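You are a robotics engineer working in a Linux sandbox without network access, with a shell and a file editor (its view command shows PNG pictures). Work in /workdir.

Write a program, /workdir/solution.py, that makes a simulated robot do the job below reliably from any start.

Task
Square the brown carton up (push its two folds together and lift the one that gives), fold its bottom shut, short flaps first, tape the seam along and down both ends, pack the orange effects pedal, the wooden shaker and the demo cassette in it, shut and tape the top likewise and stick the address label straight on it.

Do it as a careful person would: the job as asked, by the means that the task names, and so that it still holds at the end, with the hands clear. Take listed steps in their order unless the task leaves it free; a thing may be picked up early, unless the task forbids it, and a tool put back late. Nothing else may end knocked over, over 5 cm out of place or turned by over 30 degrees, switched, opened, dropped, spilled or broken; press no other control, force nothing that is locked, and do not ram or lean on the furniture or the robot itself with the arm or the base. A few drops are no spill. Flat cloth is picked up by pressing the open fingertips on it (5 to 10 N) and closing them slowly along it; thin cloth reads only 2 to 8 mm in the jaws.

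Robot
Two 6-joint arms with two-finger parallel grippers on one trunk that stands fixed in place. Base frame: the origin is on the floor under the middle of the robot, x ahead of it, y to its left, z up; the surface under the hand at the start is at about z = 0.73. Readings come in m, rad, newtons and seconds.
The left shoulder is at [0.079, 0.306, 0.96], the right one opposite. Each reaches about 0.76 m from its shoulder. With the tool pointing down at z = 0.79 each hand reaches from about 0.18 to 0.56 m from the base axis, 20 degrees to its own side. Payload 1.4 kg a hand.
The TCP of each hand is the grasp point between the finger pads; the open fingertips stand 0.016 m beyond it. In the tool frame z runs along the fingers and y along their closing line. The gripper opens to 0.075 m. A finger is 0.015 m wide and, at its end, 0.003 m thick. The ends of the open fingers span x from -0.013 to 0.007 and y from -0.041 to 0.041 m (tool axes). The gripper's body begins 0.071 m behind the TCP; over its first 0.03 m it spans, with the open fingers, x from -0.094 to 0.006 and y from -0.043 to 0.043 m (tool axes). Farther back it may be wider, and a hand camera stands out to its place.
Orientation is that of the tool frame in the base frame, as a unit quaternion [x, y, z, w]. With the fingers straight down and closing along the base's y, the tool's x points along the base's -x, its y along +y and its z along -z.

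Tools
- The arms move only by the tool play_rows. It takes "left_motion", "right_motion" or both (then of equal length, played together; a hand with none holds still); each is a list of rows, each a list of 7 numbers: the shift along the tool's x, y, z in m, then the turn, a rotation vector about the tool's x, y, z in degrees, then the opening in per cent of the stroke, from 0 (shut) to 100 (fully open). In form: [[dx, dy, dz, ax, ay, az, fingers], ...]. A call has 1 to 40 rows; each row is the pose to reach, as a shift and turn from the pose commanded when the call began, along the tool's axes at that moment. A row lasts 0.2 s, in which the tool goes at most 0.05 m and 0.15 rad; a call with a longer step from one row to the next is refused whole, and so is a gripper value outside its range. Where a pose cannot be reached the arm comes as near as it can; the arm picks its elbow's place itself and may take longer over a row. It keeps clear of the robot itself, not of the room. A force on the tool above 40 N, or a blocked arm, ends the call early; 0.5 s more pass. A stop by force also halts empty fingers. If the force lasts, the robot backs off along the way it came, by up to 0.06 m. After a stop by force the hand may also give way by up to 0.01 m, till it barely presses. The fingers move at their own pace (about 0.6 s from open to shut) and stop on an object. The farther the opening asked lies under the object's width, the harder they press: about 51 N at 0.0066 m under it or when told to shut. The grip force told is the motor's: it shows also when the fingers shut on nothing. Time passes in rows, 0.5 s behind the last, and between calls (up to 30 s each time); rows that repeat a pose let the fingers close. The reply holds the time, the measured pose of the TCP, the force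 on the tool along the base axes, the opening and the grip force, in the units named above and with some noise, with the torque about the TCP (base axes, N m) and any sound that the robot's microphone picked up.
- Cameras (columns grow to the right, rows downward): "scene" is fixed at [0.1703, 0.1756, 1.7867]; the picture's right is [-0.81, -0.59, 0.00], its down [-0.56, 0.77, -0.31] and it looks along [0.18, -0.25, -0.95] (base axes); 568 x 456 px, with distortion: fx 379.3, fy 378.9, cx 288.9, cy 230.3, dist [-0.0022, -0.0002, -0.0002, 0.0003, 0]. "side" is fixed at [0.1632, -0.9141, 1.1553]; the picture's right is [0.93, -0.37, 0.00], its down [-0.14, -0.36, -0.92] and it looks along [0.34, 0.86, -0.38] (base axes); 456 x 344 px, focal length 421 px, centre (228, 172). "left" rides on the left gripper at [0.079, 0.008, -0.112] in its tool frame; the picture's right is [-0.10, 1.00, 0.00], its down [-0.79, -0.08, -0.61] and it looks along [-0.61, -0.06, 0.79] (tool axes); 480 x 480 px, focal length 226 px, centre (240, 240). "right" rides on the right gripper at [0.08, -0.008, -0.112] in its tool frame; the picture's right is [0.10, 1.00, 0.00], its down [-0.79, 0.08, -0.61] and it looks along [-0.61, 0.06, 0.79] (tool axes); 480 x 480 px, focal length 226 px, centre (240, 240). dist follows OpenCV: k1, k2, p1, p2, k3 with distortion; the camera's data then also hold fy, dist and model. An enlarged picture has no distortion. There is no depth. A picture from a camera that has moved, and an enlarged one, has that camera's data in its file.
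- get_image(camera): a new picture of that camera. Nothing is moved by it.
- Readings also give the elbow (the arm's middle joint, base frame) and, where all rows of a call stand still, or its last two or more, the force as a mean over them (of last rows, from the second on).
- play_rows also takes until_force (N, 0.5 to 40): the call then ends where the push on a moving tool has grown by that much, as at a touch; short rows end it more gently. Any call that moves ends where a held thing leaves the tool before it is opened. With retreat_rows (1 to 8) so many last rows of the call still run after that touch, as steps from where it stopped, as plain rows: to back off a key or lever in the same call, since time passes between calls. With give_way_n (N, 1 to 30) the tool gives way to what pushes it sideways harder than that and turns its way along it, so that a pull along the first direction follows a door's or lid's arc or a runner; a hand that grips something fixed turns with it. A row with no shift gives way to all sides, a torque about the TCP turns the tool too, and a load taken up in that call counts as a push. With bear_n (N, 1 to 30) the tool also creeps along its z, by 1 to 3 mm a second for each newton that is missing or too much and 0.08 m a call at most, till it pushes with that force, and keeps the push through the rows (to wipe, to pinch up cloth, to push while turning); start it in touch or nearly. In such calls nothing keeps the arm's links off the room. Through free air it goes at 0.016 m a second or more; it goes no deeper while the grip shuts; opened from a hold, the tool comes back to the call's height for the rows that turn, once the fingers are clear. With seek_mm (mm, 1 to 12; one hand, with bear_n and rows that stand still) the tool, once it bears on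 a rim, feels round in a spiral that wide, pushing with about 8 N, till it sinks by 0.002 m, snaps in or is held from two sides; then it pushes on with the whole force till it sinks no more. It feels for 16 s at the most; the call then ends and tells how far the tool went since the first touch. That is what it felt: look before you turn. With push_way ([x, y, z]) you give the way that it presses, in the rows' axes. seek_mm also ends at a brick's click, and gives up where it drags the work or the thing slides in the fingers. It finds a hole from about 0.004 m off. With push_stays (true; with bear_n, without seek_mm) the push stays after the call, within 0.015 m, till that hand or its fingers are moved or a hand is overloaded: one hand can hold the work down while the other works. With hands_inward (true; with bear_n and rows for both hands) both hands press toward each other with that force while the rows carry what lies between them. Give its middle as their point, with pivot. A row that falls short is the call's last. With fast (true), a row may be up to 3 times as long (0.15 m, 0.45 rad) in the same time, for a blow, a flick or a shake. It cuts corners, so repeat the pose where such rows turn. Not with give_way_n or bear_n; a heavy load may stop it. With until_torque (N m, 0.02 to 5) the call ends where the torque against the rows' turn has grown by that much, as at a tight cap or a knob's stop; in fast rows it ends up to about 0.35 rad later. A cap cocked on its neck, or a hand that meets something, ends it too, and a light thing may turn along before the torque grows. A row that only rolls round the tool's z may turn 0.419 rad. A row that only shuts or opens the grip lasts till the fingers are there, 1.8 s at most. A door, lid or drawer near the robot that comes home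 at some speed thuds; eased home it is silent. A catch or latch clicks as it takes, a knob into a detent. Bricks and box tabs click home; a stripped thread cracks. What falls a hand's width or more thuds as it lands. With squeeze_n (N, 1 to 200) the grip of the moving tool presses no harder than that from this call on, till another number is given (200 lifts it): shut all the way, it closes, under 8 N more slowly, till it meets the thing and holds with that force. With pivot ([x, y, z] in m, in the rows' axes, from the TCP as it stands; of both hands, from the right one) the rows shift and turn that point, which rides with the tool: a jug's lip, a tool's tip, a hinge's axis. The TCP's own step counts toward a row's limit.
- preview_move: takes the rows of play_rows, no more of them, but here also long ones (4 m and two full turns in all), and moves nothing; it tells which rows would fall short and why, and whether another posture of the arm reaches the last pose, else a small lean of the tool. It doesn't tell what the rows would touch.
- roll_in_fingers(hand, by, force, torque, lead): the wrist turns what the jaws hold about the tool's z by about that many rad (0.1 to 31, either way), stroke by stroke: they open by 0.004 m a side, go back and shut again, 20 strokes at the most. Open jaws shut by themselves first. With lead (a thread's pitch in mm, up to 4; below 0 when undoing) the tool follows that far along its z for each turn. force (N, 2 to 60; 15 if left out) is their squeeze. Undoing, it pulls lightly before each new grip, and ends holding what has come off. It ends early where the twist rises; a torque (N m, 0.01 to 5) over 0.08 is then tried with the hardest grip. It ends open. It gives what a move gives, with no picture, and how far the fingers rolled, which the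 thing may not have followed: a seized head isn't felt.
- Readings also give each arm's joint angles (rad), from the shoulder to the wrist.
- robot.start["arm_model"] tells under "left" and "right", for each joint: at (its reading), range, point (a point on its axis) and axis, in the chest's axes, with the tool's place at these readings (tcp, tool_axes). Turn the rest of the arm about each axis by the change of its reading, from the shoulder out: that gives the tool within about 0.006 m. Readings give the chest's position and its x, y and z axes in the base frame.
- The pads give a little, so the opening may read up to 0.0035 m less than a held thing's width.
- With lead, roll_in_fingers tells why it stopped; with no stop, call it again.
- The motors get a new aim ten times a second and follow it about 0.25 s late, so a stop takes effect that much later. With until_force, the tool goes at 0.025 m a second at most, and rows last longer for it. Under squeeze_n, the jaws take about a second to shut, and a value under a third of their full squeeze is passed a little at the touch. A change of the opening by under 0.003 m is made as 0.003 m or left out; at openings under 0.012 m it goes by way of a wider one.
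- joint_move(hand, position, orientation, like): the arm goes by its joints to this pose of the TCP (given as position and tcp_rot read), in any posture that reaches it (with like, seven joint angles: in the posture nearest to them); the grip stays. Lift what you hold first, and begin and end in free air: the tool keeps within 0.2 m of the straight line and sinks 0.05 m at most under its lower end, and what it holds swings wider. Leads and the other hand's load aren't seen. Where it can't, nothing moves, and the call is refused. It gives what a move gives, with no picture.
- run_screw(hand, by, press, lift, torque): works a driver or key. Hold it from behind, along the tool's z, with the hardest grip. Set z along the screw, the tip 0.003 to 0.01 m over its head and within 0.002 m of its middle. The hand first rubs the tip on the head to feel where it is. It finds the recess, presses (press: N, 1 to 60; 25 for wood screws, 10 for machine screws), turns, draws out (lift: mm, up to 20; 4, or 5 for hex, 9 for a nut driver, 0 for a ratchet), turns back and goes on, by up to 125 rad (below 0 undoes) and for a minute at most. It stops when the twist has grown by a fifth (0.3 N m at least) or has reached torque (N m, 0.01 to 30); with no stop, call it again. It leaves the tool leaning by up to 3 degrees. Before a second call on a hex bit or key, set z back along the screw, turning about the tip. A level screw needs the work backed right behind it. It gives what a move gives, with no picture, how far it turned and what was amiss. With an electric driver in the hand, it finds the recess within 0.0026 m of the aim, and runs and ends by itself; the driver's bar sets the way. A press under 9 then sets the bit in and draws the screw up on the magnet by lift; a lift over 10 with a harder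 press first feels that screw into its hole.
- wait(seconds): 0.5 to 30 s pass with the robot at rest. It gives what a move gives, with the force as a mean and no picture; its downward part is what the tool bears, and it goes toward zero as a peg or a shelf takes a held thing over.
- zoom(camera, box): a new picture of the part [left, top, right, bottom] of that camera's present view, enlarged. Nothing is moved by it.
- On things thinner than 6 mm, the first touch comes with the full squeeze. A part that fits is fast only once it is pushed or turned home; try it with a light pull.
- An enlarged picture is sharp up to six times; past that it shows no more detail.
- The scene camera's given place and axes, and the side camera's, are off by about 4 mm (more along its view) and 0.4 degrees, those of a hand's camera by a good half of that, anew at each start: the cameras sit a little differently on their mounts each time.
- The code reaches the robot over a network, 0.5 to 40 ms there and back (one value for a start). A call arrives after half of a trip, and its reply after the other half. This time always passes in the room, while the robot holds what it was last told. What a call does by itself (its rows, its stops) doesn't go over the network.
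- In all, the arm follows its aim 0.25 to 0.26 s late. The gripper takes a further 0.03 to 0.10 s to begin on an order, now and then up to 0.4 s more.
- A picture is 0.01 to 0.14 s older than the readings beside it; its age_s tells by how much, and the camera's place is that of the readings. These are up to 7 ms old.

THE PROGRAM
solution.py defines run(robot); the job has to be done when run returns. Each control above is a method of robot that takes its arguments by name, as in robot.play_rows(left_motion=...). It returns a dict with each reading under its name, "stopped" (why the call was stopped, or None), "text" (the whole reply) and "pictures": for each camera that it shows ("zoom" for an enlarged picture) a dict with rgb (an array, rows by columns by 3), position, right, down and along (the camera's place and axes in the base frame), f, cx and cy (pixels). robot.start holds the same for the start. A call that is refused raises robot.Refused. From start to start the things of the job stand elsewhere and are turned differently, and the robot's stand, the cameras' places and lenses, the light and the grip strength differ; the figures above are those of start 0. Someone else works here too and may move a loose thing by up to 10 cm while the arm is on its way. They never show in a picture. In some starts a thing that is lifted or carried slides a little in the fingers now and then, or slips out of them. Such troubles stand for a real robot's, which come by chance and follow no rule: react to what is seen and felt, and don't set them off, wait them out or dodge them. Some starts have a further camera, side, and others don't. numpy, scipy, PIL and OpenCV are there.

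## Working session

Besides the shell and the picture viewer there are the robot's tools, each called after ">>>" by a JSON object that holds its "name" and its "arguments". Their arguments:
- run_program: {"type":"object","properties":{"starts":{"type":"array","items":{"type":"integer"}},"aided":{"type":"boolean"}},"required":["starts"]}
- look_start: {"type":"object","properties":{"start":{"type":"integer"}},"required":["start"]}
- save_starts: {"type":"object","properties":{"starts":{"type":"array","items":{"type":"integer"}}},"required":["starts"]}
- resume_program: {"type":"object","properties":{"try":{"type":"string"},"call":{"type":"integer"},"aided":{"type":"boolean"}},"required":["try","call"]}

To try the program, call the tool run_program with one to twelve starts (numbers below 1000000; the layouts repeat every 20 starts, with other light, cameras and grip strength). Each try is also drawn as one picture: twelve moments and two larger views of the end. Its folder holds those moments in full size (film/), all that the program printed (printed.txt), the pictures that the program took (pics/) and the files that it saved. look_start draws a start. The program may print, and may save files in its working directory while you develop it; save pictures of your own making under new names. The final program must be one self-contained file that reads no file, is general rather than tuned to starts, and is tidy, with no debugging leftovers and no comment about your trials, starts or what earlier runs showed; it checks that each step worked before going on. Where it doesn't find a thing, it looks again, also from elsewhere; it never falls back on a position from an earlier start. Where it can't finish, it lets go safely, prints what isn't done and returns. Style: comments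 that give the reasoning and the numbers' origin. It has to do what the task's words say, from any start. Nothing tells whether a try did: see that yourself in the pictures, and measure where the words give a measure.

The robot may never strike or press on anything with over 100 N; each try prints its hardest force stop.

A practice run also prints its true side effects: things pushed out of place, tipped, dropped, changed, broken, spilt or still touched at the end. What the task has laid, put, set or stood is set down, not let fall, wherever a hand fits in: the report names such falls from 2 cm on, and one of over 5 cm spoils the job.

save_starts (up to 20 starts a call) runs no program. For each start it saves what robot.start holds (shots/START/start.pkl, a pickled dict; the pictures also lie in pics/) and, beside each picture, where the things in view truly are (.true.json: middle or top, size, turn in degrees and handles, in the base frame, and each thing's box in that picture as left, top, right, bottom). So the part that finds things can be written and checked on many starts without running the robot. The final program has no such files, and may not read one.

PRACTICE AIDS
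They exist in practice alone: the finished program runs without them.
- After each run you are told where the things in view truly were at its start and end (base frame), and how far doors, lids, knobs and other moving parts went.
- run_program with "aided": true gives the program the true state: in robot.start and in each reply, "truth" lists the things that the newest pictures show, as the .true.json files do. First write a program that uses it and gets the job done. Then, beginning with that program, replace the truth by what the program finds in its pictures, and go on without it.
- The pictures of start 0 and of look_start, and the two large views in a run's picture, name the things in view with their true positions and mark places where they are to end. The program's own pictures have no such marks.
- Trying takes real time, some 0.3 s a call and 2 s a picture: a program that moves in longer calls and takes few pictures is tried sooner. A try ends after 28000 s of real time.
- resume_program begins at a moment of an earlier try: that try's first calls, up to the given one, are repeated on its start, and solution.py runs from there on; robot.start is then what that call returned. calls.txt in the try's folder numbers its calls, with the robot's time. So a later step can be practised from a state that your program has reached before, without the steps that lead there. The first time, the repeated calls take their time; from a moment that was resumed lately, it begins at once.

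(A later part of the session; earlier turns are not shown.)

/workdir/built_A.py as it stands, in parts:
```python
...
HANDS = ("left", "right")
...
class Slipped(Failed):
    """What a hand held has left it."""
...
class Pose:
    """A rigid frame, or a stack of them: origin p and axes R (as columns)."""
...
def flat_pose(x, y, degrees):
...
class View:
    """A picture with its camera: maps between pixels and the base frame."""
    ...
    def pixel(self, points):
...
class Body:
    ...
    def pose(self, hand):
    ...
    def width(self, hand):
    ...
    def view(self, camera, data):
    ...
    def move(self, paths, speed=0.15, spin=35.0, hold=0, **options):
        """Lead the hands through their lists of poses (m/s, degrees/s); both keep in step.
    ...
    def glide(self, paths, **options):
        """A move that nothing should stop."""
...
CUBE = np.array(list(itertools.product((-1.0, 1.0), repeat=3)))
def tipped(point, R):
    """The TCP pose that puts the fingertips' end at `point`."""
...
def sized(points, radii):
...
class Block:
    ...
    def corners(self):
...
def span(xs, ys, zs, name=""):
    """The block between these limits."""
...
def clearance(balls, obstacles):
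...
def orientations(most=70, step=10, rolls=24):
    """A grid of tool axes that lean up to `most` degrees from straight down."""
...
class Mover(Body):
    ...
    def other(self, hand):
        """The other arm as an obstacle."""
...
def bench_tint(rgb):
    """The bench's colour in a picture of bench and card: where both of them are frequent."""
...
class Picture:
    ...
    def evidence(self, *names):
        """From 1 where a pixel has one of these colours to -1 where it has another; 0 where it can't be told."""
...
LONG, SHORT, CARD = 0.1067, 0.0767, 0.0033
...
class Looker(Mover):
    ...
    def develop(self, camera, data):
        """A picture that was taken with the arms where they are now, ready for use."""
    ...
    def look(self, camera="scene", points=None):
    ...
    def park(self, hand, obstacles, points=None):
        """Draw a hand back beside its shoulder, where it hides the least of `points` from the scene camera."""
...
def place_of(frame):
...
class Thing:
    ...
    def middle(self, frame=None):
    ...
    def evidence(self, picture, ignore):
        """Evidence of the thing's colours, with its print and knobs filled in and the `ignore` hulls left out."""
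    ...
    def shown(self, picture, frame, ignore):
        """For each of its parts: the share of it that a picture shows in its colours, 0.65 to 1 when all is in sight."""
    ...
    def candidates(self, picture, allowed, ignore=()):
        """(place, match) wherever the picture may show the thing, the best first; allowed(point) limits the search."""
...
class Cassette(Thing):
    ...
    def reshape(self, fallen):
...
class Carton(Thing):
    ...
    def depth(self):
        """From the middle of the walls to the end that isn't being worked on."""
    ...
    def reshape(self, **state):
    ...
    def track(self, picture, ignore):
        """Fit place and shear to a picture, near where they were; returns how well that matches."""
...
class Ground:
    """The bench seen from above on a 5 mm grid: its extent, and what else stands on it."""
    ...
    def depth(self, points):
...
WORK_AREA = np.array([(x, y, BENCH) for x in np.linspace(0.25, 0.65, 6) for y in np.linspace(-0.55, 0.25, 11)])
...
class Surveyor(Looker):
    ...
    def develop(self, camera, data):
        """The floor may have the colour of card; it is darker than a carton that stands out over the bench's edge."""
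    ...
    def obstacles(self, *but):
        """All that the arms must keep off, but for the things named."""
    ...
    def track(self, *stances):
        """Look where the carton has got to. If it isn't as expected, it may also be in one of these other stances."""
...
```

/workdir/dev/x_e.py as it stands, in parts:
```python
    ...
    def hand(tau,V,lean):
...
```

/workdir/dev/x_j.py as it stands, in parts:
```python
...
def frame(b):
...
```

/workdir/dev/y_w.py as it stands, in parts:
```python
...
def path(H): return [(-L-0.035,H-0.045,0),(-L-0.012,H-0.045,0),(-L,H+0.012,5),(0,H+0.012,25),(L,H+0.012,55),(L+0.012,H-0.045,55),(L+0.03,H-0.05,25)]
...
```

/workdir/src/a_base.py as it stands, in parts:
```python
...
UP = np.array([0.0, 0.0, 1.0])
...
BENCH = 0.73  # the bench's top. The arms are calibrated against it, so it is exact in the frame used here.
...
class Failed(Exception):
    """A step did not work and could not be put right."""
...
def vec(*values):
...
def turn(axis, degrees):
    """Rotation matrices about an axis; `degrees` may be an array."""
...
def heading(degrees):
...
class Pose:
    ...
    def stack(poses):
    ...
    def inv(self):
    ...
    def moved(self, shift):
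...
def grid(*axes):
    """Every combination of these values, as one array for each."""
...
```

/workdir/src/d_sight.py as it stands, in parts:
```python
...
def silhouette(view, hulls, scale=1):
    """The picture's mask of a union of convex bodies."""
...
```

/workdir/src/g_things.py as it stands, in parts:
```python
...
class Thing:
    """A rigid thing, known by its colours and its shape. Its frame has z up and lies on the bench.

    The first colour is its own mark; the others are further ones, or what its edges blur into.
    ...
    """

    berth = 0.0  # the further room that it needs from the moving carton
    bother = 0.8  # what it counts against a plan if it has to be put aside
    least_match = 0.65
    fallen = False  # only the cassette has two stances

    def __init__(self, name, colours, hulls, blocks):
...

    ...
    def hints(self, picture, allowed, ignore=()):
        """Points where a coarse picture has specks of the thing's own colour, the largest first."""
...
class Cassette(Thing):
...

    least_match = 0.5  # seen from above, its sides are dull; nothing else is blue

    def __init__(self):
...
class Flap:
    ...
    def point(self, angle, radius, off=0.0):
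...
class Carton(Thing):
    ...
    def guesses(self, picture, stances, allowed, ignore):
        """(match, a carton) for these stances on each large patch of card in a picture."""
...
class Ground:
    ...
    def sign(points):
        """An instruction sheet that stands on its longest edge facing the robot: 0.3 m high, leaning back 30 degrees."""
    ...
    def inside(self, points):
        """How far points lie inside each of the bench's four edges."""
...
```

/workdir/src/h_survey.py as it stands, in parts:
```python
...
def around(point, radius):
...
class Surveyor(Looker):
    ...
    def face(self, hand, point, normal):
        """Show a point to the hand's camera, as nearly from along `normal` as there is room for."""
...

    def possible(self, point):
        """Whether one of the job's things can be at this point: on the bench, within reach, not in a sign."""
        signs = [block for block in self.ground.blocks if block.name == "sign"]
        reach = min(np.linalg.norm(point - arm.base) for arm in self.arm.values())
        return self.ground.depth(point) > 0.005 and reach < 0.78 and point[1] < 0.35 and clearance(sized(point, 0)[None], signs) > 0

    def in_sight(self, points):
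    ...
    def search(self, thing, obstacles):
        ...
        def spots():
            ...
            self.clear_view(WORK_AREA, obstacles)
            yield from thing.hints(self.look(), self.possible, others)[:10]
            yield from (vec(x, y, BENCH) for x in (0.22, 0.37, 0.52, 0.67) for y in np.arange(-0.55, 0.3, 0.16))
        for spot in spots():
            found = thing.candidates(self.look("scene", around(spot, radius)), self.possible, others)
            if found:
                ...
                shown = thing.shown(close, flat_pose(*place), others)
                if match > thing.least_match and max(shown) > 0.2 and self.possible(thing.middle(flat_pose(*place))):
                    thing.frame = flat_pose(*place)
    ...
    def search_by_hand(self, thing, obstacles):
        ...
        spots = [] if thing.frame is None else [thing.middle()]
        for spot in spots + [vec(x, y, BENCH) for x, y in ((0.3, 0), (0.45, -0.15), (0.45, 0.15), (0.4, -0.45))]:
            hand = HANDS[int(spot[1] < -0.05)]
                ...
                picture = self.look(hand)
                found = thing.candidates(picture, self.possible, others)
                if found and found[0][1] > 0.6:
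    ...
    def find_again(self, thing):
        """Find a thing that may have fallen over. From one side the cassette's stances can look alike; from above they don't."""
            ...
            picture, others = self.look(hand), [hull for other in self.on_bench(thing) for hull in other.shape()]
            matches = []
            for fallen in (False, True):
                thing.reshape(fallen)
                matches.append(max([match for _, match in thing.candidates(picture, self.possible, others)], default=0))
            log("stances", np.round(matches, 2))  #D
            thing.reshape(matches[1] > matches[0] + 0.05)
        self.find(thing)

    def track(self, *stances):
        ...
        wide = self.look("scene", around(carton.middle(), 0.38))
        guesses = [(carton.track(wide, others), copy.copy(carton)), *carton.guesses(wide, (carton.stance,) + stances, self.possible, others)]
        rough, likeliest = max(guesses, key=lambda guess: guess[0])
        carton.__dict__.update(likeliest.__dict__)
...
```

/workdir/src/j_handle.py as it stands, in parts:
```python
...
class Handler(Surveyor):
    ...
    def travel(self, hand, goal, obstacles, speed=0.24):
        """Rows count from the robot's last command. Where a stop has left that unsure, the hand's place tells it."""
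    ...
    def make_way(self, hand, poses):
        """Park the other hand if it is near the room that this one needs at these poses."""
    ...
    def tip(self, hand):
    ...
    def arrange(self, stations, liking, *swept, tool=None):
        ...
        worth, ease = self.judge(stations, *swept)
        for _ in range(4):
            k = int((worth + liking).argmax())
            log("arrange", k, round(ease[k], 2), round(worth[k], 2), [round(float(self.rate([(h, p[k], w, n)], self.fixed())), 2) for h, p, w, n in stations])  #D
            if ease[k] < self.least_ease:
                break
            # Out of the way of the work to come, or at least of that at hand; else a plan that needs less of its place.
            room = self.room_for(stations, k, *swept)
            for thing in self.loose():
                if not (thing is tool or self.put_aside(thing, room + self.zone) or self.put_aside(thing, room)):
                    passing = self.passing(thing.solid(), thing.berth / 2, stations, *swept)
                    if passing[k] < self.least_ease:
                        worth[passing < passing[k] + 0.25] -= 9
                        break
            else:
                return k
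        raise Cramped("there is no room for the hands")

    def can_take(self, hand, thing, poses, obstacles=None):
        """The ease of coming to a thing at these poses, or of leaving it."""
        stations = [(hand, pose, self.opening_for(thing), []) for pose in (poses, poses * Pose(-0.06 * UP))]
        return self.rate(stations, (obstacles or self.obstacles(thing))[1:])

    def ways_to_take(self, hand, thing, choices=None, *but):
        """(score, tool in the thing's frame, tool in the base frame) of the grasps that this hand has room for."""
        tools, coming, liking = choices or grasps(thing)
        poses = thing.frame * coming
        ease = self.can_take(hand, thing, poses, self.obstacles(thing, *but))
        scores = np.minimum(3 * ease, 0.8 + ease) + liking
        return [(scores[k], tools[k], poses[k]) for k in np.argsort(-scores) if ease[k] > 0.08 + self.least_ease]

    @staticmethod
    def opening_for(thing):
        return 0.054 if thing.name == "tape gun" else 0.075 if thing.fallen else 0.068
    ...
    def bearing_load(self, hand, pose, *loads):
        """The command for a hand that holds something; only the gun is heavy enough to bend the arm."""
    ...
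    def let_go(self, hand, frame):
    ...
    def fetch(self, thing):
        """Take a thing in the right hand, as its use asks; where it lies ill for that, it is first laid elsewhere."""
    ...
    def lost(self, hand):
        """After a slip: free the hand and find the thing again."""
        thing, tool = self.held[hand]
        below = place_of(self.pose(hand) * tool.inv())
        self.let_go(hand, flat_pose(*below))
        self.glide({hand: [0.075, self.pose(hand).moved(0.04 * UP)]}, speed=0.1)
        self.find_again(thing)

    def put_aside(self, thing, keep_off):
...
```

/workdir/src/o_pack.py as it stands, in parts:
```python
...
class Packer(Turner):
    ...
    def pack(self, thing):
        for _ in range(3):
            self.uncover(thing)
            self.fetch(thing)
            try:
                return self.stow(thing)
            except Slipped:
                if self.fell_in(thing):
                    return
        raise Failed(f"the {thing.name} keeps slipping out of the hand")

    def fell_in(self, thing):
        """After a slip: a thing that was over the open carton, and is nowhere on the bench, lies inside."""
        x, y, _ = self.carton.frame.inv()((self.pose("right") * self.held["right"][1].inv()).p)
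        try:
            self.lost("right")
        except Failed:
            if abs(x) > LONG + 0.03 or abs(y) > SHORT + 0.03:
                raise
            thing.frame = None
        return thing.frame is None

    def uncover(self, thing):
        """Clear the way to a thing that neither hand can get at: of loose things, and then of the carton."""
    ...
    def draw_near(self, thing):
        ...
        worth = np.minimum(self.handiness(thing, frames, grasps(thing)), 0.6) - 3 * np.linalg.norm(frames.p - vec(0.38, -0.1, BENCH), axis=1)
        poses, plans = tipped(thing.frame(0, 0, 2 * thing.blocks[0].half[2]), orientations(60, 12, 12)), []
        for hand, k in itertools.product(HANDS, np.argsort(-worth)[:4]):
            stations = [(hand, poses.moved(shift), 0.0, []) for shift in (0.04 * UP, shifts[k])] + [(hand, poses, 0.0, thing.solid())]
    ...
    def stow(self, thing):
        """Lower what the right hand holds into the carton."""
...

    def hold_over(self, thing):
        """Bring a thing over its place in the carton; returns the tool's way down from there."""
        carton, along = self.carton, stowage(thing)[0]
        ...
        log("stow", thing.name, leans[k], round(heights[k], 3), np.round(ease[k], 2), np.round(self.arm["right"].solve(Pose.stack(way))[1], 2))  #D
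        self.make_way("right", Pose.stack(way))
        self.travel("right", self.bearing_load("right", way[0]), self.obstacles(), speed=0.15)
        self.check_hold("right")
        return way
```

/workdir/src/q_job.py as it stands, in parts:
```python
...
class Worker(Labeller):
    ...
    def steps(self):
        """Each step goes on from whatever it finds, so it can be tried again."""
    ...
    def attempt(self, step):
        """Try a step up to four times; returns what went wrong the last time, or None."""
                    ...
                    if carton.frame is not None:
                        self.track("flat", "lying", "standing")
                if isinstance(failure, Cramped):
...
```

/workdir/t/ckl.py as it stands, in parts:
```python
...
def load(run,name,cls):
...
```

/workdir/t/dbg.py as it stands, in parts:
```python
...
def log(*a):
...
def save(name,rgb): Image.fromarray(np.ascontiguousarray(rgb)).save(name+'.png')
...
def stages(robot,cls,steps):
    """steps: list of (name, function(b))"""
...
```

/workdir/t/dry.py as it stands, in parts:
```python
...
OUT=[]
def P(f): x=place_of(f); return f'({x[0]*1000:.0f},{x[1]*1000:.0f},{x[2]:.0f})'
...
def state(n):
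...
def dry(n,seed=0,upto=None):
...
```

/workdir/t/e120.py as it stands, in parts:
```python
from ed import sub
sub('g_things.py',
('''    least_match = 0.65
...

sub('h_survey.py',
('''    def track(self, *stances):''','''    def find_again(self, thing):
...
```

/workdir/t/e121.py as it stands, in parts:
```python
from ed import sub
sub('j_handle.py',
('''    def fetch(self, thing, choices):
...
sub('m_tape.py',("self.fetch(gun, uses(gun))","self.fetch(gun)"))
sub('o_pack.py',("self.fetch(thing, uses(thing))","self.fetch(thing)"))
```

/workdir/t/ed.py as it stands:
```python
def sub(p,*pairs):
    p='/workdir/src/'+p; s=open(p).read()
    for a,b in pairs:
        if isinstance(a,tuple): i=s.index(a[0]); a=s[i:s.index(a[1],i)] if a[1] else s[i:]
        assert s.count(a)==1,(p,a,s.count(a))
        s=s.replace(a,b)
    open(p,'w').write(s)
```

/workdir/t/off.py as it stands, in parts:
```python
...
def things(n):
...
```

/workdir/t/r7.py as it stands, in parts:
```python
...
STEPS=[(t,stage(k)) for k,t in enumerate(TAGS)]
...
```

```bash
cd /workdir && cat go.sh; ls t | tr '\n' ' '; cat t/r7.py 2>/dev/null | head -70; cat t/ckl.py | head -60; cat runs/117_start109/pics/551_zoom.json; sed -n '/^class Picture/,$p' src/d_sight.py
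```

```text
#!/bin/bash
# go.sh module [seconds] : make solution.py a stub that runs t/<module>.run, with a watchdog
cat > /workdir/solution.py <<EOT
import sys, os, threading
sys.path[:0]=['/workdir/t','/workdir/src']
sys.dont_write_bytecode=True
_t=threading.Timer(${2:-1500},lambda: os._exit(3)); _t.daemon=True; _t.start()
from $1 import run
EOT
a1.py a2.py a3.py an.py carry.py ckl.py dbg.py dry.py e1.py e120.py e121.py e122.py e123.py e2.py e3.py e4.py e5.py e50.py e51.py ed.py f1.py f2.py f3.py f4.py f5.py fix.py hold.py map.py off.py offp.py p1.py p10.py p11.py p12.py p13.py p14.py p15.py p16.py p17.py p18.py p19.py p2.py p20.py p21.py p22.py p23.py p24.py p3.py p30.py p31.py p32.py p33.py p34.py p35.py p36.py p37.py p4.py p40.py p41.py p42.py p43.py p5.py p6.py p7.py p8.py p9.py q1.py q2.py q3.py q4.py q5.py r1.py r10.py r11.py r12.py r13.py r2.py r3.py r4.py r5.py r6.py r7.py r8.py r9.py s1.py s2.py s3.py s4.py se.py sq.py sw.py top.py v1.py v2.py from r6 import *
import q_job
from q_job import *
q_job.traceback=traceback
class Dev(Worker):
    def __init__(s,r): super().__init__(r); B[0]=s
TAGS='survey square stand close1 seal1 turn pedal shaker cassette close2 seal2 label tidy'.split()
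def stage(k):
    def f(b):
        bad=b.attempt(b.steps()[k][1])
        if k==0: errors(b)
        if k==8: inside(b,'all')
        if bad: raise bad
    return f
STEPS=[(t,stage(k)) for k,t in enumerate(TAGS)]
def run(robot): stages(robot,Dev,STEPS)
from off import *
import builtins, types
builtins.save=builtins.keep=lambda *a:None; builtins.log=print; builtins.peek=lambda *a,**k:None; builtins.now=lambda b:''

def recast(things):
    from g_things import Cassette
    c=things['cassette']
    if type(c) is not Cassette: c.__class__=Cassette; c.reshape(False)
def load(run,name,cls):
    d=sorted(glob.glob(f'/workdir/runs/{run}*'))[0]
    k=[l.split() for l in open(d+'/marks.txt') if l.split()[0]==name][-1][2]
    d,start,_,_=pickle.load(open(f'/workdir/ck/{k}.pkl','rb'))
    b=cls(types.SimpleNamespace(start=start)); d.pop("trunk"); d.pop("loose",0); b.__dict__.update(d); recast(b.things)
    def play(rows,options):
        for h in rows[-1]: b.cmd[h],b.grip[h]=rows[-1][h]
        setq(b,{h:b.arm[h].solve(b.cmd[h])[0] for h in HANDS})
        for h in HANDS: b.state[h+'_grip_width']=b.grip[h] if h not in b.held else 0.022
        m=min(b.arm[h].solve(Pose.stack([r[h][0] for r in rows]))[1].min() for h in rows[0])
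        if m<0: print('   !! out of reach',list(rows[0]),round(m,2))
    b.play=play; b.wait=lambda *a:None; b.track=lambda *a:None; b.confirm=lambda *a:True; b.find=lambda *a:None
    return b
def pic(b,run,name,cam='scene'):
    import json; from PIL import Image
    d=sorted(glob.glob(f'/workdir/runs/{run}*'))[0]; j=json.load(open(f'{d}/pics/{name}.json')); j['rgb']=np.array(Image.open(f'{d}/pics/{name}.png').convert('RGB'))
    return b.develop(cam,j)
{"position": [0.0918, 0.1033, 1.8193], "right": [-0.2416, -0.9704, 0.0], "down": [-0.9037, 0.225, -0.3642], "along": [0.3534, -0.088, -0.9313], "f": 1493.6, "cx": -87.5, "cy": -74.9, "age_s": 0.105}class Picture:
    """A view with its colours sorted out. `hidden` marks what the robot itself covers."""

    def __init__(self, view, bench, hidden):
        self.view, self.hidden = view, hidden > 0
        tint, self.light = log_colour(view.rgb)
        self.far = {name: np.linalg.norm(tint - np.float32(bench + colour), axis=-1) for name, colour in TINTS.items()}
        bench = self.light[self.far["bench"] < 0.1]
        self.light -= np.median(bench if len(bench) else self.light)
        # Under a grey level of 12 the colour is noise; from 30 on it is sound.
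        # What is grey and darker than the bench may be a part of the robot, and so tells nothing.
        murky = (self.far["grey"] < 0.17) & (self.light < -0.3)
        self.trust = np.clip((view.rgb[..., 1] - 12.0) / 18, 0, 1) * ~self.hidden * ~murky

    def evidence(self, *names):
        """From 1 where a pixel has one of these colours to -1 where it has another; 0 where it can't be told."""
        if names[-1] == "white":
            # Paper is 0.45 to 0.8 lighter than the bench in log terms; other grey things here are darker than it.
            white = np.minimum(self.evidence("grey"), np.clip((self.light - 0.1) * 5, -1, 1)) * ~self.hidden
            return np.where(white > 0, white, self.evidence(*names[:-1])) if names[:-1] else white
        own = np.min([self.far[name] for name in names], 0)
        other = np.min([far for name, far in self.far.items() if name not in names], 0)
        evidence = np.clip(2 * (other - own) / (other + own), -1, 1) * self.trust
        if names[0] not in COLD:
            # Shade and sheen turn one warm colour into another, so those speak only weakly against each other.
            evidence[(evidence < 0) & (other < np.min([self.far[name] for name in COLD], 0))] *= 0.15
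        return evidence.astype(np.float32)


def covered(view, evidence, hulls):
    return float(np.vdot(evidence, silhouette(view, hulls).astype(np.float32)))


def best_fit(score, start, steps, rounds=3):
    """The parameters near `start` with the highest score; `steps` are their likely errors."""
    x, steps = np.array(start, float), np.array(steps, float)
    for size in 0.35 ** np.arange(rounds):
        simplex = np.vstack([0 * x, np.eye(len(x))]) - 1 / (len(x) + 1)
        simplex[0] = 0
        found = optimize.minimize(lambda d: -score(x + d * steps * size), 0 * x, method="Nelder-Mead",
                                  options=dict(initial_simplex=simplex, xatol=0.06, fatol=1e9, maxfev=60 * len(x)))
        x = x + found.x * steps * size
    return x


def agreement(view, evidence, hulls):
    """How well a shape matches, from 0 to 1: it has the colour inside its outline and lacks it just outside.

    A shape with less than half of its outline in sight matches the less for it.
    """
    inside = silhouette(view, hulls)
    width = int(np.clip(np.sqrt(inside.sum()) / 15, 1, 8))
    near, far = (cv2.dilate(inside, np.ones((2 * k + 1,) * 2, np.uint8)) for k in (1, 1 + width))
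    inner, outer = evidence[inside > 0], evidence[far > near]
    whole = cv2.convexHull(view.pixel(np.concatenate(hulls)).astype(np.float32))
    share = np.count_nonzero(outer) / (cv2.arcLength(whole, True) * width + 1)
    within, without = (np.maximum(part, 0).sum() / (np.abs(part).sum() + 1) for part in (inner, outer))
    return float(within - without) * min(1.0, share / 0.5)


def blobs(mask, least):
    """The pixels (column, row) of each patch of at least so many, the largest first."""
    count, labels, stats, _ = cv2.connectedComponentsWithStats(mask.astype(np.uint8))
    order = sorted(range(1, count), key=lambda i: -stats[i, cv2.CC_STAT_AREA])
    return [np.argwhere(labels == i)[:, ::-1] for i in order if stats[i, cv2.CC_STAT_AREA] >= least]
```

```bash
cd /workdir/t && cat off.py | head -40; cat r6.py | head -60; cat > e130.py <<'E'
from ckl import *
import q_job, json
from q_job import *
from PIL import Image
D='/workdir/runs/117_start109/pics/'
def raw(n):
    j=json.load(open(D+n+'.json')); j['rgb']=np.array(Image.open(D+n+'.png').convert('RGB')); return j
import dry
b=dry.state(9)
b.mounts={c:Pose() for c in b.mounts}; b.tints={}
for n in('scene','left','right'): b.lens[n]=raw('000_'+n)
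for h in HANDS: b.park(h,b.obstacles(),WORK_AREA)
b.tints['scene']=bench_tint(raw('006_scene')['rgb'])
g=Ground(b.develop('scene',raw('006_scene')),[]); print(g.rim); b.ground=g
c=b.things['cassette']
ims=[]
for n in ('551_zoom','555_zoom','556_zoom','557_zoom','476_scene'):
    p=b.develop('scene',raw(n))
    for f in(0,1):
        c.reshape(f)
        fs=c.candidates(p,lambda x:True,[])
        for pl,m in fs[:1]: print(n,f,np.round(pl,3),round(m,2),'depth',round(g.depth(c.middle(flat_pose(*pl))),3),np.round(c.shown(p,flat_pose(*pl),[]),2))
    e=c.evidence(p,[]); ims.append(cv2.resize(np.hstack([p.view.rgb,np.repeat(np.uint8(127+127*e)[...,None],3,2)]),(800,320)))
Image.fromarray(np.vstack(ims[:3])).save('/tmp/e.png')
E
python3 e130.py
```

```text
import sys, pickle, json, glob, time, os
sys.path.insert(0,'/workdir/src'); sys.dont_write_bytecode=True
from f_look import *
from PIL import Image
np.set_printoptions(precision=4,suppress=True,linewidth=200)
class Fake:
    def __init__(s,n): s.start=n if isinstance(n,dict) else pickle.load(open(f'/workdir/shots/{n}/start.pkl','rb'))
def things(n):
    T={}
    for f in glob.glob(f'/workdir/shots/{n%20}/pics/*.true.json'):
        for t in json.load(open(f))['things']: T[t['name']]=t
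    return T
def setq(b,qs,w=0.075):
    for h in HANDS:
        q=np.zeros(7); q[Kinematics.REAL]=qs[h]; b.state[h+'_joint angles']=q; P=b.read[h].chain(qs[h])[0]
        b.state[h+'_position']=P.p; b.state[h+'_tcp_rot']=Rotation.from_matrix(P.R).as_quat(); b.state[h+'_grip_width']=w
def drawn(view,hulls,im=None,col=(255,0,255)):
    im=view.rgb.copy() if im is None else im
    for h in hulls: cv2.polylines(im,[cv2.convexHull((view.pixel(h)*16).round().astype(np.int32))],True,col,1,cv2.LINE_AA,4)
    return im
def sheet(ims,cols,w,name='a'):
    ims=[cv2.resize(i,(w,int(w*i.shape[0]/i.shape[1])),interpolation=cv2.INTER_AREA) for i in ims]
    rows=[]
    for k in range(0,len(ims),cols):
        r=ims[k:k+cols]; H=max(i.shape[0] for i in r)
        rows.append(np.hstack([np.pad(i,((0,H-i.shape[0]),(0,0),(0,0))) for i in r]+[np.zeros((H,w,3),np.uint8)]*(cols-len(r))))
    Image.fromarray(np.vstack(rows)).save(f'/workdir/v/{name}.png')
from r2 import *
from o_pack import *
class Dev(Packer):
    def __init__(s,r): super().__init__(r); B[0]=s
T1,T2=FIRST_TOP,SECOND_TOP
def square(b): b.reserve((T1,T2)); b.square(); errors(b)
def inside(b,tag):
    c=b.carton
    b.face('right',c.frame(0,-0.01,0.02),UP); p=b.look('right'); save('in_'+tag,p.view.rgb); keep('in_'+tag,(p,c.frame,b.state.get('truth')))
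    log('inside',*[f"{t['name'][-6:]} {np.round(1000*c.frame.inv()(np.array(t['centre'])))} {round(wrap(t['yaw']-bearing(c.frame.R[:,0]),180))} {t['tilt']}" for t in b.state['truth'] if any(k in t['name'] for k in ('pedal','shaker','cassette'))])
def pk(name):
    def f(b): b.pack(b.things[name]); inside(b,name[:3]); b.track()
    return f
def turnover(b): b.turn_over(); b.reserve((T2,)); b.bring_to_work((T2,))
def close(T):
    def f(b): b.close(); b.bring_to_work((T,))
    return f
STEPS=[('survey',survey),('square',square),('stand',lambda b:b.stand((T1,T2))),('close1',close(T1)),('seal1',Dev.seal),('turn',turnover),
 ('pedal',pk('effects pedal')),('shaker',pk('shaker')),('cassette',pk('cassette')),('close2',close(T2)),('seal2',Dev.seal)]
def run(robot): stages(robot,Dev,STEPS)
[[ 0.895 -0.7  ]
 [ 0.895  0.585]
 [ 0.2    0.585]
 [ 0.2   -0.7  ]]
551_zoom 1 [ 0.21  -0.197 80.182] 0.91 depth 0.01 [0.88]
555_zoom 1 [ 0.21  -0.196 80.122] 0.92 depth 0.01 [0.88]
556_zoom 1 [ 0.21  -0.196 80.059] 0.92 depth 0.01 [0.88]
557_zoom 1 [ 0.21  -0.196 80.171] 0.92 depth 0.01 [0.88]
476_scene 1 [ 0.209 -0.197 78.437] 0.83 depth 0.009 [0.75]
```

View /tmp/e.png

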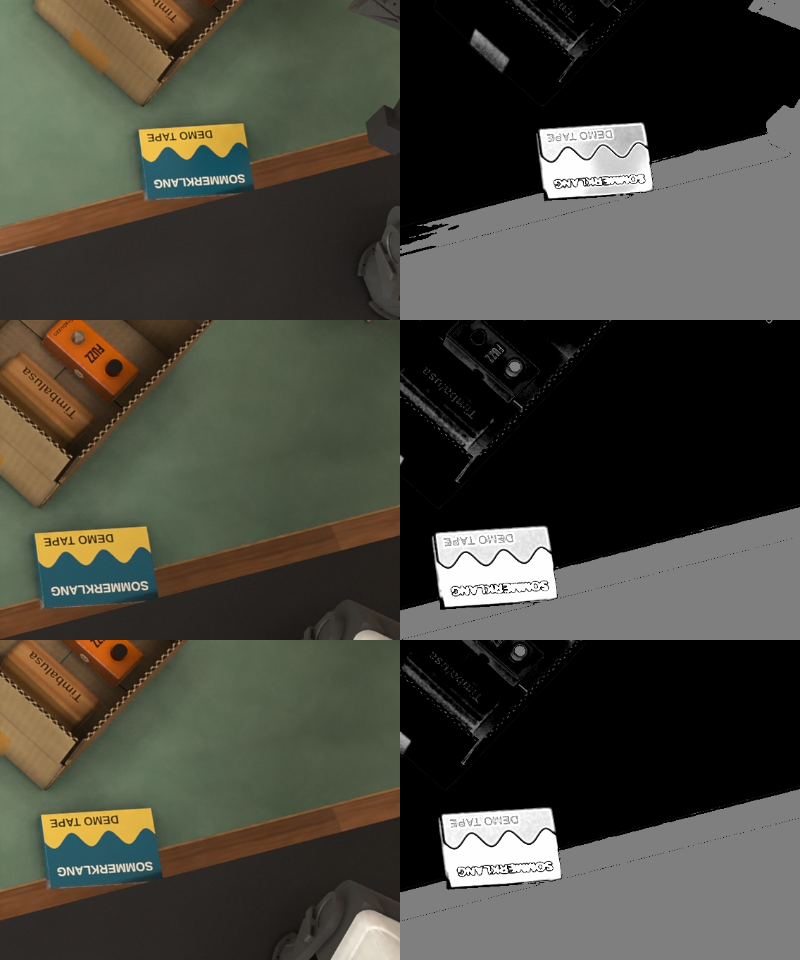

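```bash
cd /workdir/t && sed -n '/^TINTS/,/^COLD/p' ../src/d_sight.py; ls ../runs/114_start72/ | head -30; cat > e131.py <<'E'
from ckl import *
import q_job, json
from q_job import *
from PIL import Image
import dry
ims=[]
for run,lay,names in (('117_start109',9,('476_scene',)),('117_start101',1,('463_scene',))):
    D=f'/workdir/runs/{run}/pics/'
    def raw(n):
        j=json.load(open(D+n+'.json')); j['rgb']=np.array(Image.open(D+n+'.png').convert('RGB')); return j
    b=dry.state(lay)
    b.mounts={c:Pose() for c in b.mounts}; b.tints={}
    for n in('scene','left','right'): b.lens[n]=raw('000_'+n)
    for h in HANDS: b.park(h,b.obstacles(),WORK_AREA)
    b.tints['scene']=bench_tint(raw(names[0])['rgb'])
    c=b.carton; c.reshape(stance='standing',sealed=True,shear=89.)
    c.frame=flat_pose(0.36,-0.21,-55) if lay==9 else flat_pose(0.42,-0.177,-61)
    p=b.develop('scene',raw(names[0])); print(c.track(p,[]),place_of(c.frame))
    for f in sorted(glob.glob(D+'*_zoom.json')):
        n=os.path.basename(f)[:-5]
        if not 460<int(n[:3])<530: continue
        v=View(raw(n),Pose()); px=v.pixel(c.frame(0,0,0.05))
        if (np.abs(px/v.size-0.5)<0.25).all():
            p=b.develop('scene',raw(n)); print(n)
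            ims.append(np.hstack([p.view.rgb]+[np.repeat(np.uint8(127+127*p.evidence(k))[...,None],3,2) for k in('wood','orange','blue')])); break
Image.fromarray(np.vstack([cv2.resize(i,(1600,320)) for i in ims])).save('/tmp/e.png')
E
python3 e131.py
```

```text
TINTS = {"bench": (0, 0), "grey": (0.2, 0.12), "card": (0.41, -0.18), "wood": (0.54, -0.33), "tape": (0.66, -0.76),
         "orange": (0.87, -1.25), "red": (1.25, -0.03), "blue": (-0.5, 0.28), "yellow": (0.33, -0.58)}
COLD = ("bench", "grey", "blue")
calls.txt
film
film.png
in_all.pkl
in_all.png
label_hangs.png
log.txt
marks.txt
peeks.txt
pics
pk148.png
pk155.png
pk162.png
pk189.png
pk242.png
pk320.png
pk325.png
pk331.png
pk339.png
pk343.png
pk353.png
pk357.png
pk382.png
pk384.png
pk386.png
pk388.png
pk551.png
pk607.png
pk612.png
pk618.png
0.9851837754249573 [  0.3978  -0.2139 -58.7249]
485_zoom
0.9601842164993286 [  0.433   -0.2216 -49.9914]
480_zoom
```

View /tmp/e.png

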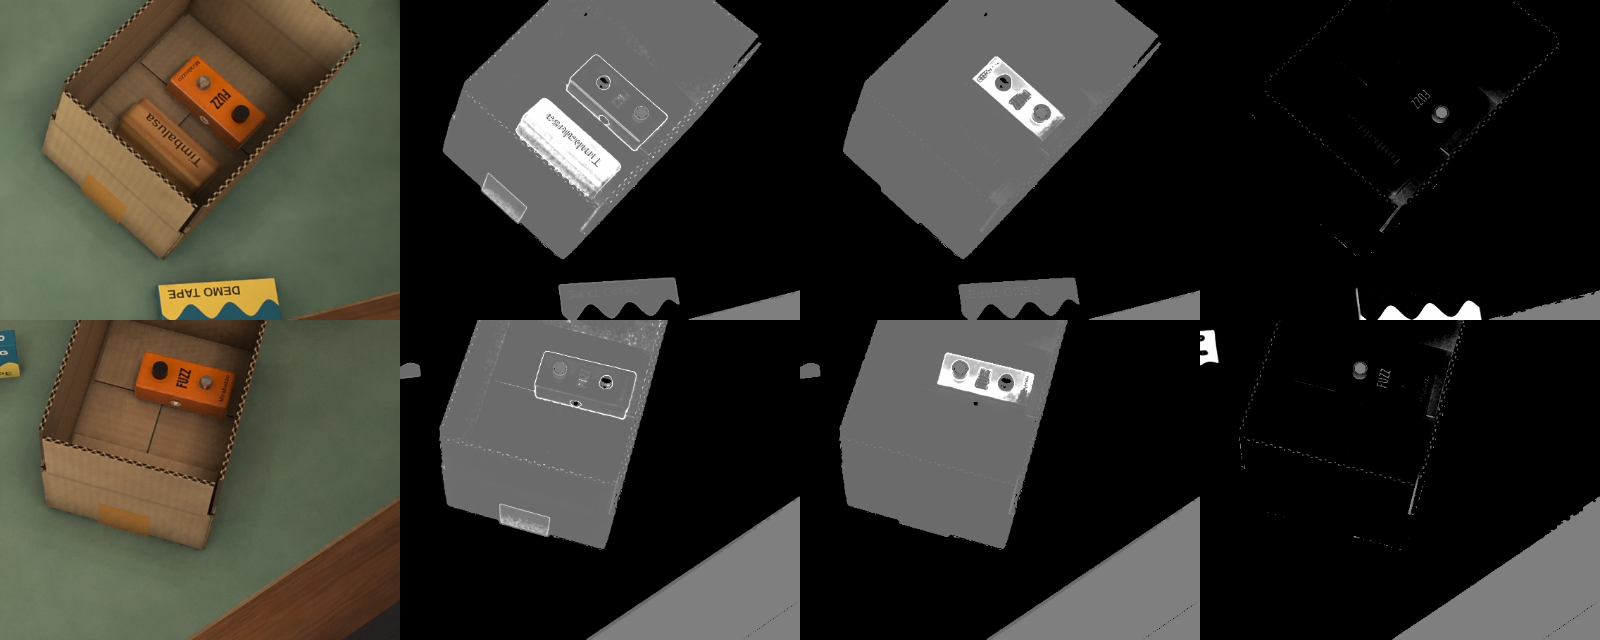

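```bash
cd /workdir/t && grep -n "possible" ../src/*.py | cut -c1-120; python3 - <<'E'
from ed import sub
sub('g_things.py',
("""    least_match = 0.65
    fallen""","""    least_match = 0.65
    least_depth = 0.005  # of its middle inside the bench's edge; the floor beyond may have a warm colour too
    fallen"""),
("""    least_match = 0.5  # seen from above, its sides are dull; nothing else is blue
""","""    least_match, least_depth = 0.5, -0.02  # seen from above, its sides are dull; nothing else is blue
"""))
sub('h_survey.py',
('''    def possible(self, point):
        """Whether one of the job's things can be at this point: on the bench, within reach, not in a sign."""
        signs = [block for block in self.ground.blocks if block.name == "sign"]
        reach = min(np.linalg.norm(point - arm.base) for arm in self.arm.values())
        return self.ground.depth(point) > 0.005 and reach < 0.78 and point[1] < 0.35 and clearance(sized(point, 0)[None], signs) > 0
''','''    def possible(self, thing):
        """A test of whether a thing can be at a point: on the bench, within reach, not in a sign."""
        signs = [block for block in self.ground.blocks if block.name == "sign"]

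        def test(point):
            near = point[1] < 0.35 and min(np.linalg.norm(point - arm.base) for arm in self.arm.values()) < 0.78
            return near and self.ground.depth(point) > thing.least_depth and clearance(sized(point, 0)[None], signs) > 0

        return test
'''),
("thing.hints(self.look(), self.possible, others)","thing.hints(self.look(), self.possible(thing), others)"),
("around(spot, radius)), self.possible, others)","around(spot, radius)), self.possible(thing), others)"),
("self.possible(thing.middle(flat_pose(*place)))","self.possible(thing)(thing.middle(flat_pose(*place)))"),
("found = thing.candidates(picture, self.possible, others)","found = thing.candidates(picture, self.possible(thing), others)"),
("""            matches = []
            for fallen in (False, True):
                thing.reshape(fallen)
                matches.append(max([match for _, match in thing.candidates(picture, self.possible, others)], default=0))
            log("stances", np.round(matches, 2))  #D
            thing.reshape(matches[1] > matches[0] + 0.05)
""","""            supposed, matches = thing.fallen, []
            for fallen in (not supposed, supposed):
                thing.reshape(fallen)
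                matches.append(max([match for _, match in thing.candidates(picture, self.possible(thing), others)], default=0))
            log("stances", supposed, np.round(matches, 2))  #D
            if matches[0] > matches[1] + 0.05:
                thing.reshape(not supposed)
"""),
("""        guesses = [(carton.track(wide, others), copy.copy(carton)), *carton.guesses(wide, (carton.stance,) + stances, self.possible, others)]
""","""        guesses = [(carton.track(wide, others), copy.copy(carton))]
        guesses += carton.guesses(wide, (carton.stance,) + stances, self.possible(carton), others)
"""))
sub('j_handle.py',
('''        """After a slip: free the hand and find the thing again."""
        thing, tool = self.held[hand]
        below = place_of(self.pose(hand) * tool.inv())
        self.let_go(hand, flat_pose(*below))
        self.glide({hand: [0.075, self.pose(hand).moved(0.04 * UP)]}, speed=0.1)
        self.find_again(thing)
''','''        """After a slip: free the hand and find the thing again."""
        thing, tool = self.held[hand]
        below = place_of(self.pose(hand) * tool.inv())
        self.let_go(hand, flat_pose(*below))
        self.glide({hand: [0.075, self.pose(hand).moved(0.04 * UP)]}, speed=0.1)
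        self.find_again(thing)
'''))
sub('o_pack.py',
('''        for _ in range(3):
            self.uncover(thing)
            self.fetch(thing)
            try:
                return self.stow(thing)
            except Slipped:
                if self.fell_in(thing):
                    return
        raise Failed(f"the {thing.name} keeps slipping out of the hand")

    def fell_in(self, thing):
        """After a slip: a thing that was over the open carton, and is nowhere on the bench, lies inside."""
        x, y, _ = self.carton.frame.inv()((self.pose("right") * self.held["right"][1].inv()).p)
        try:
            self.lost("right")
        except Failed:
            if abs(x) > LONG + 0.03 or abs(y) > SHORT + 0.03:
                raise
            thing.frame = None
        return thing.frame is None
''','''        for _ in range(4):
            if thing.frame is None:
                if self.shows_inside(thing):
                    return
                self.find_again(thing)
            self.uncover(thing)
            self.fetch(thing)
            try:
                return self.stow(thing)
            except Slipped:
                print(f"The {thing.name} has slipped out of the hand.")
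                self.move({"right": [self.width("right") + 0.009]})
                self.let_go("right", None)
        raise Failed(f"the {thing.name} keeps slipping out of the hand")

    def shows_inside(self, thing):
        """Whether a patch of a thing's own colour, 3 square cm or more, shows in the open carton: from afar or from above."""
        carton = self.carton
        mouth = carton.frame(span((-LONG, LONG), (-SHORT, SHORT), (0, 2 * carton.blocks[0].half[2])).corners()[CUBE[:, 2] > 0] * (0.9, 0.9, 1))
        self.park("right", self.obstacles(), WORK_AREA)
        self.track()
        for camera in ("scene", "right"):
            if camera == "right":
                self.face(camera, carton.frame(0, 0, 0.02), UP)
            picture = self.look(camera, mouth if camera == "scene" else None)
            own = ndimage.binary_opening(picture.evidence(thing.colours[0]) > 0.3, iterations=2)
            pixel = np.linalg.norm(picture.view.pose.p - carton.frame.p) / picture.view.f
            log("inside?", thing.name, camera, round(np.sum(own & (silhouette(picture.view, [mouth]) > 0)) * pixel ** 2 * 1e4, 1))  #D
            if np.sum(own & (silhouette(picture.view, [mouth]) > 0)) * pixel ** 2 > 3e-4:
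                return True
        return False
'''),
('''        poses, plans = tipped(thing.frame(0, 0, 2 * thing.blocks[0].half[2]), orientations(60, 12, 12)), []
''','''        # A thing that hangs over the bench's front edge is pressed on where it can't tip.
        _, half_width, half_height = thing.blocks[0].half
        inward = np.clip(0.04 - self.ground.depth(thing.frame.p), 0, half_width - 0.015)
        poses, plans = tipped(thing.frame.p + vec(inward, 0, 2 * half_height), orientations(60, 12, 12)), []
'''),
('''        self.make_way("right", Pose.stack(way))
        self.travel(''','''        self.make_way("right", Pose.stack(way))
        self.carry_inward(thing)
        self.travel('''),
('''    def hold_over(self, thing):
''','''    def carry_inward(self, thing):
        """Before a thing is lifted over the flaps, take it away from the bench's edge: what falls that far bounces by 0.15 m."""
        now, tool = self.cmd["right"], self.held["right"][1]
        if now.p[2] > BENCH + 0.13:
            return
        far, way, angle = grid((0.04, 0.08, 0.12), np.arange(-90, 91, 22.5), (0, -25, 25))
        lines = [Pose(now.p + share * far[:, None] * heading(way) + 0.01 * UP, turn(UP, share * angle) @ now.R) for share in (0.3, 0.65, 1)]
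        ease = np.min([self.ease("right", poses, self.obstacles()[1:] + [self.other("right")]) for poses in lines], 0)
        ease = np.minimum(ease, self.ease("right", lines[-1].moved(0.12 * UP), self.obstacles()))

        def worth(poses):
            middle = thing.middle(poses * tool.inv())
            return 3 * np.minimum(self.ground.depth(middle), 0.22) - np.linalg.norm(middle - self.carton.frame.p, axis=-1)

        gain = np.where(ease > 0.55, worth(lines[-1]) - worth(now) - 0.5 * far - np.abs(angle) / 2000, 0)
        log("inward", thing.name, np.round(gain.max(), 2), far[gain.argmax()], way[gain.argmax()])  #D
        if gain.max() > 0.05:
            self.glide({"right": self.bearing_load("right", lines[-1][int(gain.argmax())])}, speed=0.12)

    def hold_over(self, thing):
'''))
E
sed -n '/^class View/,/^class Picture/p' ../src/d_sight.py | head -50; grep -n "^CUBE" ../src/*.py; grep -n "def corners" -A3 ../src/*.py; grep -n "def __call__" -A8 ../src/a_base.py;  grep -n "def moved" -A4 ../src/a_base.py; grep -n "def mark\|def stages" -A28 r2.py r1.py | head -90
```

```text
../src/h_survey.py:47:    def possible(self, point):
../src/h_survey.py:69:            yield from thing.hints(self.look(), self.possible, others)[:10]
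../src/h_survey.py:73:            found = thing.candidates(self.look("scene", around(spot, radius)), self.possible, othe
../src/h_survey.py:78:                if match > thing.least_match and max(shown) > 0.2 and self.possible(thing.middle(f
../src/h_survey.py:94:                found = thing.candidates(picture, self.possible, others)
../src/h_survey.py:121:                matches.append(max([match for _, match in thing.candidates(picture, self.possible
../src/h_survey.py:139:        guesses = [(carton.track(wide, others), copy.copy(carton)), *carton.guesses(wide, (carton
../src/c_space.py:4:CUBE = np.array(list(itertools.product((-1.0, 1.0), repeat=3)))
../src/c_space.py:70:    def corners(self):
../src/c_space.py-71-        return self.frame(CUBE * self.half)
../src/c_space.py-72-
../src/c_space.py-73-    def within(self, parent, name=None):
95:    def __call__(self, *point):
96-        """Points given in this frame, in the parent frame."""
97-        points = np.asarray(point[0] if len(point) == 1 else point, float)
98-        origin = self.p[..., None, :] if self.p.ndim > 1 and points.ndim > 1 else self.p
99-        return points @ self.R.swapaxes(-1, -2) + origin
100-
101-    def inv(self):
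102-        back = self.R.swapaxes(-1, -2)
103-        return Pose(-(back @ self.p[..., None])[..., 0], back)
105:    def moved(self, shift):
106-        return Pose(self.p + shift, self.R)
107-
108-    def turned(self, axis, degrees, about=None):
109-        about = self.p if about is None else about
```

```bash
cd /workdir/t && grep -l "def stages" *.py; sed -n '/def stages/,/^def /p' $(grep -l "def stages" *.py | head -1) | head -60; grep -n "self.f\b\|\.f =" ../src/d_sight.py | head -3; head -3 ../runs/114_start72/marks.txt; python3 - <<'E'
from ed import sub
sub('h_survey.py',("((0.3, 0), (0.45, -0.15), (0.45, 0.15), (0.4, -0.45))","((0.3, 0), (0.45, -0.15), (0.45, 0.15), (0.4, -0.45), (0.6, -0.25))"))
E
cat > e132.py <<'E'
from dry import *
import dry as D
def one(a):
    lay,x,y,t=a
    b=D.dry(lay,0,upto='cassette'); OUT.clear()
    c=b.things['cassette']; c.reshape(True); c.frame=flat_pose(x,y,t)
    if lay==9: b.carton.frame=flat_pose(0.3978,-0.2139,-58.7)
    b.straddle=lambda h,p: b.move({h:p})
    builtins.log=lambda *a: print('   ',*a) if a[0] in('draw near','shift','drag','uncover','stow','inward','TROUBLE') else None
    t0=time.time(); e=b.attempt(b.steps()[8][1]); print(a,P(b.carton.frame),e,round(time.time()-t0),flush=True)
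if __name__=='__main__':
    from multiprocessing import Pool
    with Pool(2) as p: p.map(one,[(9,0.21,-0.197,80),(1,0.30,0.02,20)],1)
E
timeout 300 python3 e132.py
```

```text
dbg.py
def stages(robot,cls,steps):
    """steps: list of (name, function(b))"""
    done=None
    if robot.start['t']>0:
        num=lambda k: np.array([float(x) for x in k.split('_')])
        far=lambda f: np.abs((num(os.path.basename(f)[:-4])-num(key(robot.start)))*(1,300,300)).sum()
        f=min(glob.glob('/workdir/ck/*.pkl'),key=far); log('resume',f,key(robot.start))
        d,start,done,OFF[0]=pickle.load(open(f,'rb'))
        b=cls(types.SimpleNamespace(start=start)); d.pop("trunk"); d.pop("loose",0); b.__dict__.update(d); b.robot=robot; recast(b.things)
        if not all(hasattr(z,"name") and z.name!="work" for z in b.zone): b.zone=[]
        b.state.update({k:v for k,v in robot.start.items() if k!='pictures'})
    else:
        start=dict(robot.start); b=cls(robot); b.allcams=start['pictures']
    names=[n for n,_ in steps]
    for name,s in steps[names.index(done)+1 if done else 0:]:
        t0=time.time()
        try: s(b)
        except Exception:
            log(traceback.format_exc()[-600:]); peek(b,'failed') if b.things['carton'].frame is not None else 0; return
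        b.wait(0.5); n=OFF[0]+robot._n-1
        pickle.dump(({k:v for k,v in b.__dict__.items() if k not in('robot','last')},start,name,n),open(f'/workdir/ck/{key(b.state)}.pkl','wb'))
        os.symlink(f'/workdir/ck/{key(b.state)}.pkl',f'ck_{name}.pkl') if 0 else open('marks.txt','a').write(f'{name} {n} {key(b.state)}\n')
        log(f'MARK {name} call {n} t={b.state["t"]:.0f} real {time.time()-t0:.0f} MB {__import__("resource").getrusage(0).ru_maxrss>>10}')
builtins.save=save; builtins.keep=keep
survey 66 87.50_1.7157_0.8516
square 168 250.30_1.6787_1.0532
stand 180 290.60_1.6783_0.9598
    stow cassette -5 0.202 0.97 [0.34 0.38 0.43 0.46 0.5  0.58 0.64]
    inward cassette 0.15 0.08 -45.0
(1, 0.3, 0.02, 20) (420,-200,-58) None 1
    draw near cassette right 1.69 [ 0.21  -0.197 80.   ] [ 0.05  -0.087  0.   ] [ 0.    0.41 -0.91]
    shift cassette right 4.17 [ 0.26   -0.2836 80.    ] [ 0.28 -0.38 90.  ]
    stow cassette -5 0.202 1.02 [0.36 0.41 0.45 0.5  0.54 0.63 0.69]
    inward cassette 0.14 0.08 -45.0
(9, 0.21, -0.197, 80) (398,-214,-59) None 5
```

```bash
cd /workdir/t && grep -n "class View" -A32 ../src/*.py | cut -d- -f3- | head -45; cat > r14.py <<'E'
"""Practice only: lets things fall on purpose during a carry, to exercise the recovery."""
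from r7 import *
class Dev(Worker):
    def __init__(s,r):
        super().__init__(r); B[0]=s
        s.dice=np.random.default_rng(int(abs(r.start['left_position'][0]*1e5+r.start['right_position'][1]*1e6)))
        s.todo={'cassette':s.dice.uniform(0.1,0.7)}
        k=s.dice.integers(4)
        if k<2: s.todo[('shaker','effects pedal')[k]]=s.dice.uniform(0.2,0.9)
        log('will drop',s.todo)
    def glide(s,paths,**o):
        if sys._getframe(1).f_code.co_name=='travel' and sys._getframe(3).f_code.co_name=='hold_over' and 'right' in paths and 'right' in s.held and s.held['right'][0].name in s.todo:
            v=paths['right']; name=s.held['right'][0].name; k=max(1,int(len(v)*s.todo.pop(name)))
            super().glide({'right':v[:k]},**o)
            log('DROP',name,np.round(s.pose('right').p,3))
            s.move({'right':[s.width('right')+0.015]},hold=3); s.move({'right':[0.0]},hold=3)
            s.look(); log('fell',*[f"{t['name']} {np.round(t['centre'],3)} {t['yaw']} {t['tilt']}" for t in s.state['truth'] if name[-5:] in t['name']])
            raise Slipped('dropped on purpose')
        return super().glide(paths,**o)
def run(robot): stages(robot,Dev,STEPS[:10])
E
cd .. && cat tr.sh
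```

```text
../src/b_body.py:8:class View:
    """A picture with its camera: maps between pixels and the base frame."""

    def __init__(self, data, correction=Pose()):
        self.rgb = np.ascontiguousarray(data["rgb"])
        self.size = vec(*self.rgb.shape[1::-1])
        self.given = Pose(data["position"], aim(data["along"], np.array(data["right"], float)))
        self.pose = correction * self.given
        self.f = vec(data["f"], data.get("fy", data["f"]))
        self.c = vec(data["cx"], data["cy"])
        self.dist = np.array(data.get("dist", np.zeros(5)), float)

    def pixel(self, points):
        d = (points - self.pose.p) @ self.pose.R
        xy = d[..., :2] / np.maximum(d[..., 2:], 1e-3)
        if self.dist.any():
            k1, k2, p1, p2, k3 = self.dist
            x, y = xy[..., 0], xy[..., 1]
            r2 = np.minimum(x * x + y * y, 1.5)
            radial = 1 + r2 * (k1 + r2 * (k2 + r2 * k3))
            xy = np.stack([x * radial + 2 * p1 * x * y + p2 * (r2 + 2 * x * x),
                           y * radial + p1 * (r2 + 2 * y * y) + 2 * p2 * x * y], -1)
        return xy * self.f + self.c - 0.5

    def ray(self, pixels):
        xy = (np.asarray(pixels, float) + 0.5 - self.c) / self.f
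        if self.dist.any():
            xy = cv2.undistortPoints(xy.reshape(-1, 1, 2), np.eye(3), self.dist).reshape(xy.shape)
        return np.concatenate([xy, np.ones_like(xy[..., :1])], -1) @ self.pose.R.T

    def hit(self, pixels, z):
        """Where the pixels' rays meet the level z."""
        d = self.ray(pixels)
#!/bin/bash
# tr.sh [run]: marks and each distinct trouble (with the functions it came from)
n=${1:-$(ls -d /workdir/runs/*/ | sort | tail -1 | xargs basename | cut -c1-3)}
for d in /workdir/runs/${n}_*; do echo "== $(basename $d): $(awk '{printf "%s:%s ",$1,$2}' $d/marks.txt 2>/dev/null)"
awk '/^\[[0-9]+ t=/{c=$1} /^TROUBLE/{f=""} /^  File/{f=f" "$NF} /^[A-Za-z_.]*(Failed|Slipped|Cramped|Error|Refused|Exception)/{n=split(f,a," "); print "  ",c,a[n-2],a[n-1],a[n],substr($0,1,110); f=""}' $d/log.txt | awk '{k=$0; sub(/^ *\[[0-9]+/,"",k); if(!(k in s)){s[k]=1; print}}' | head -${2:-4}; done
```

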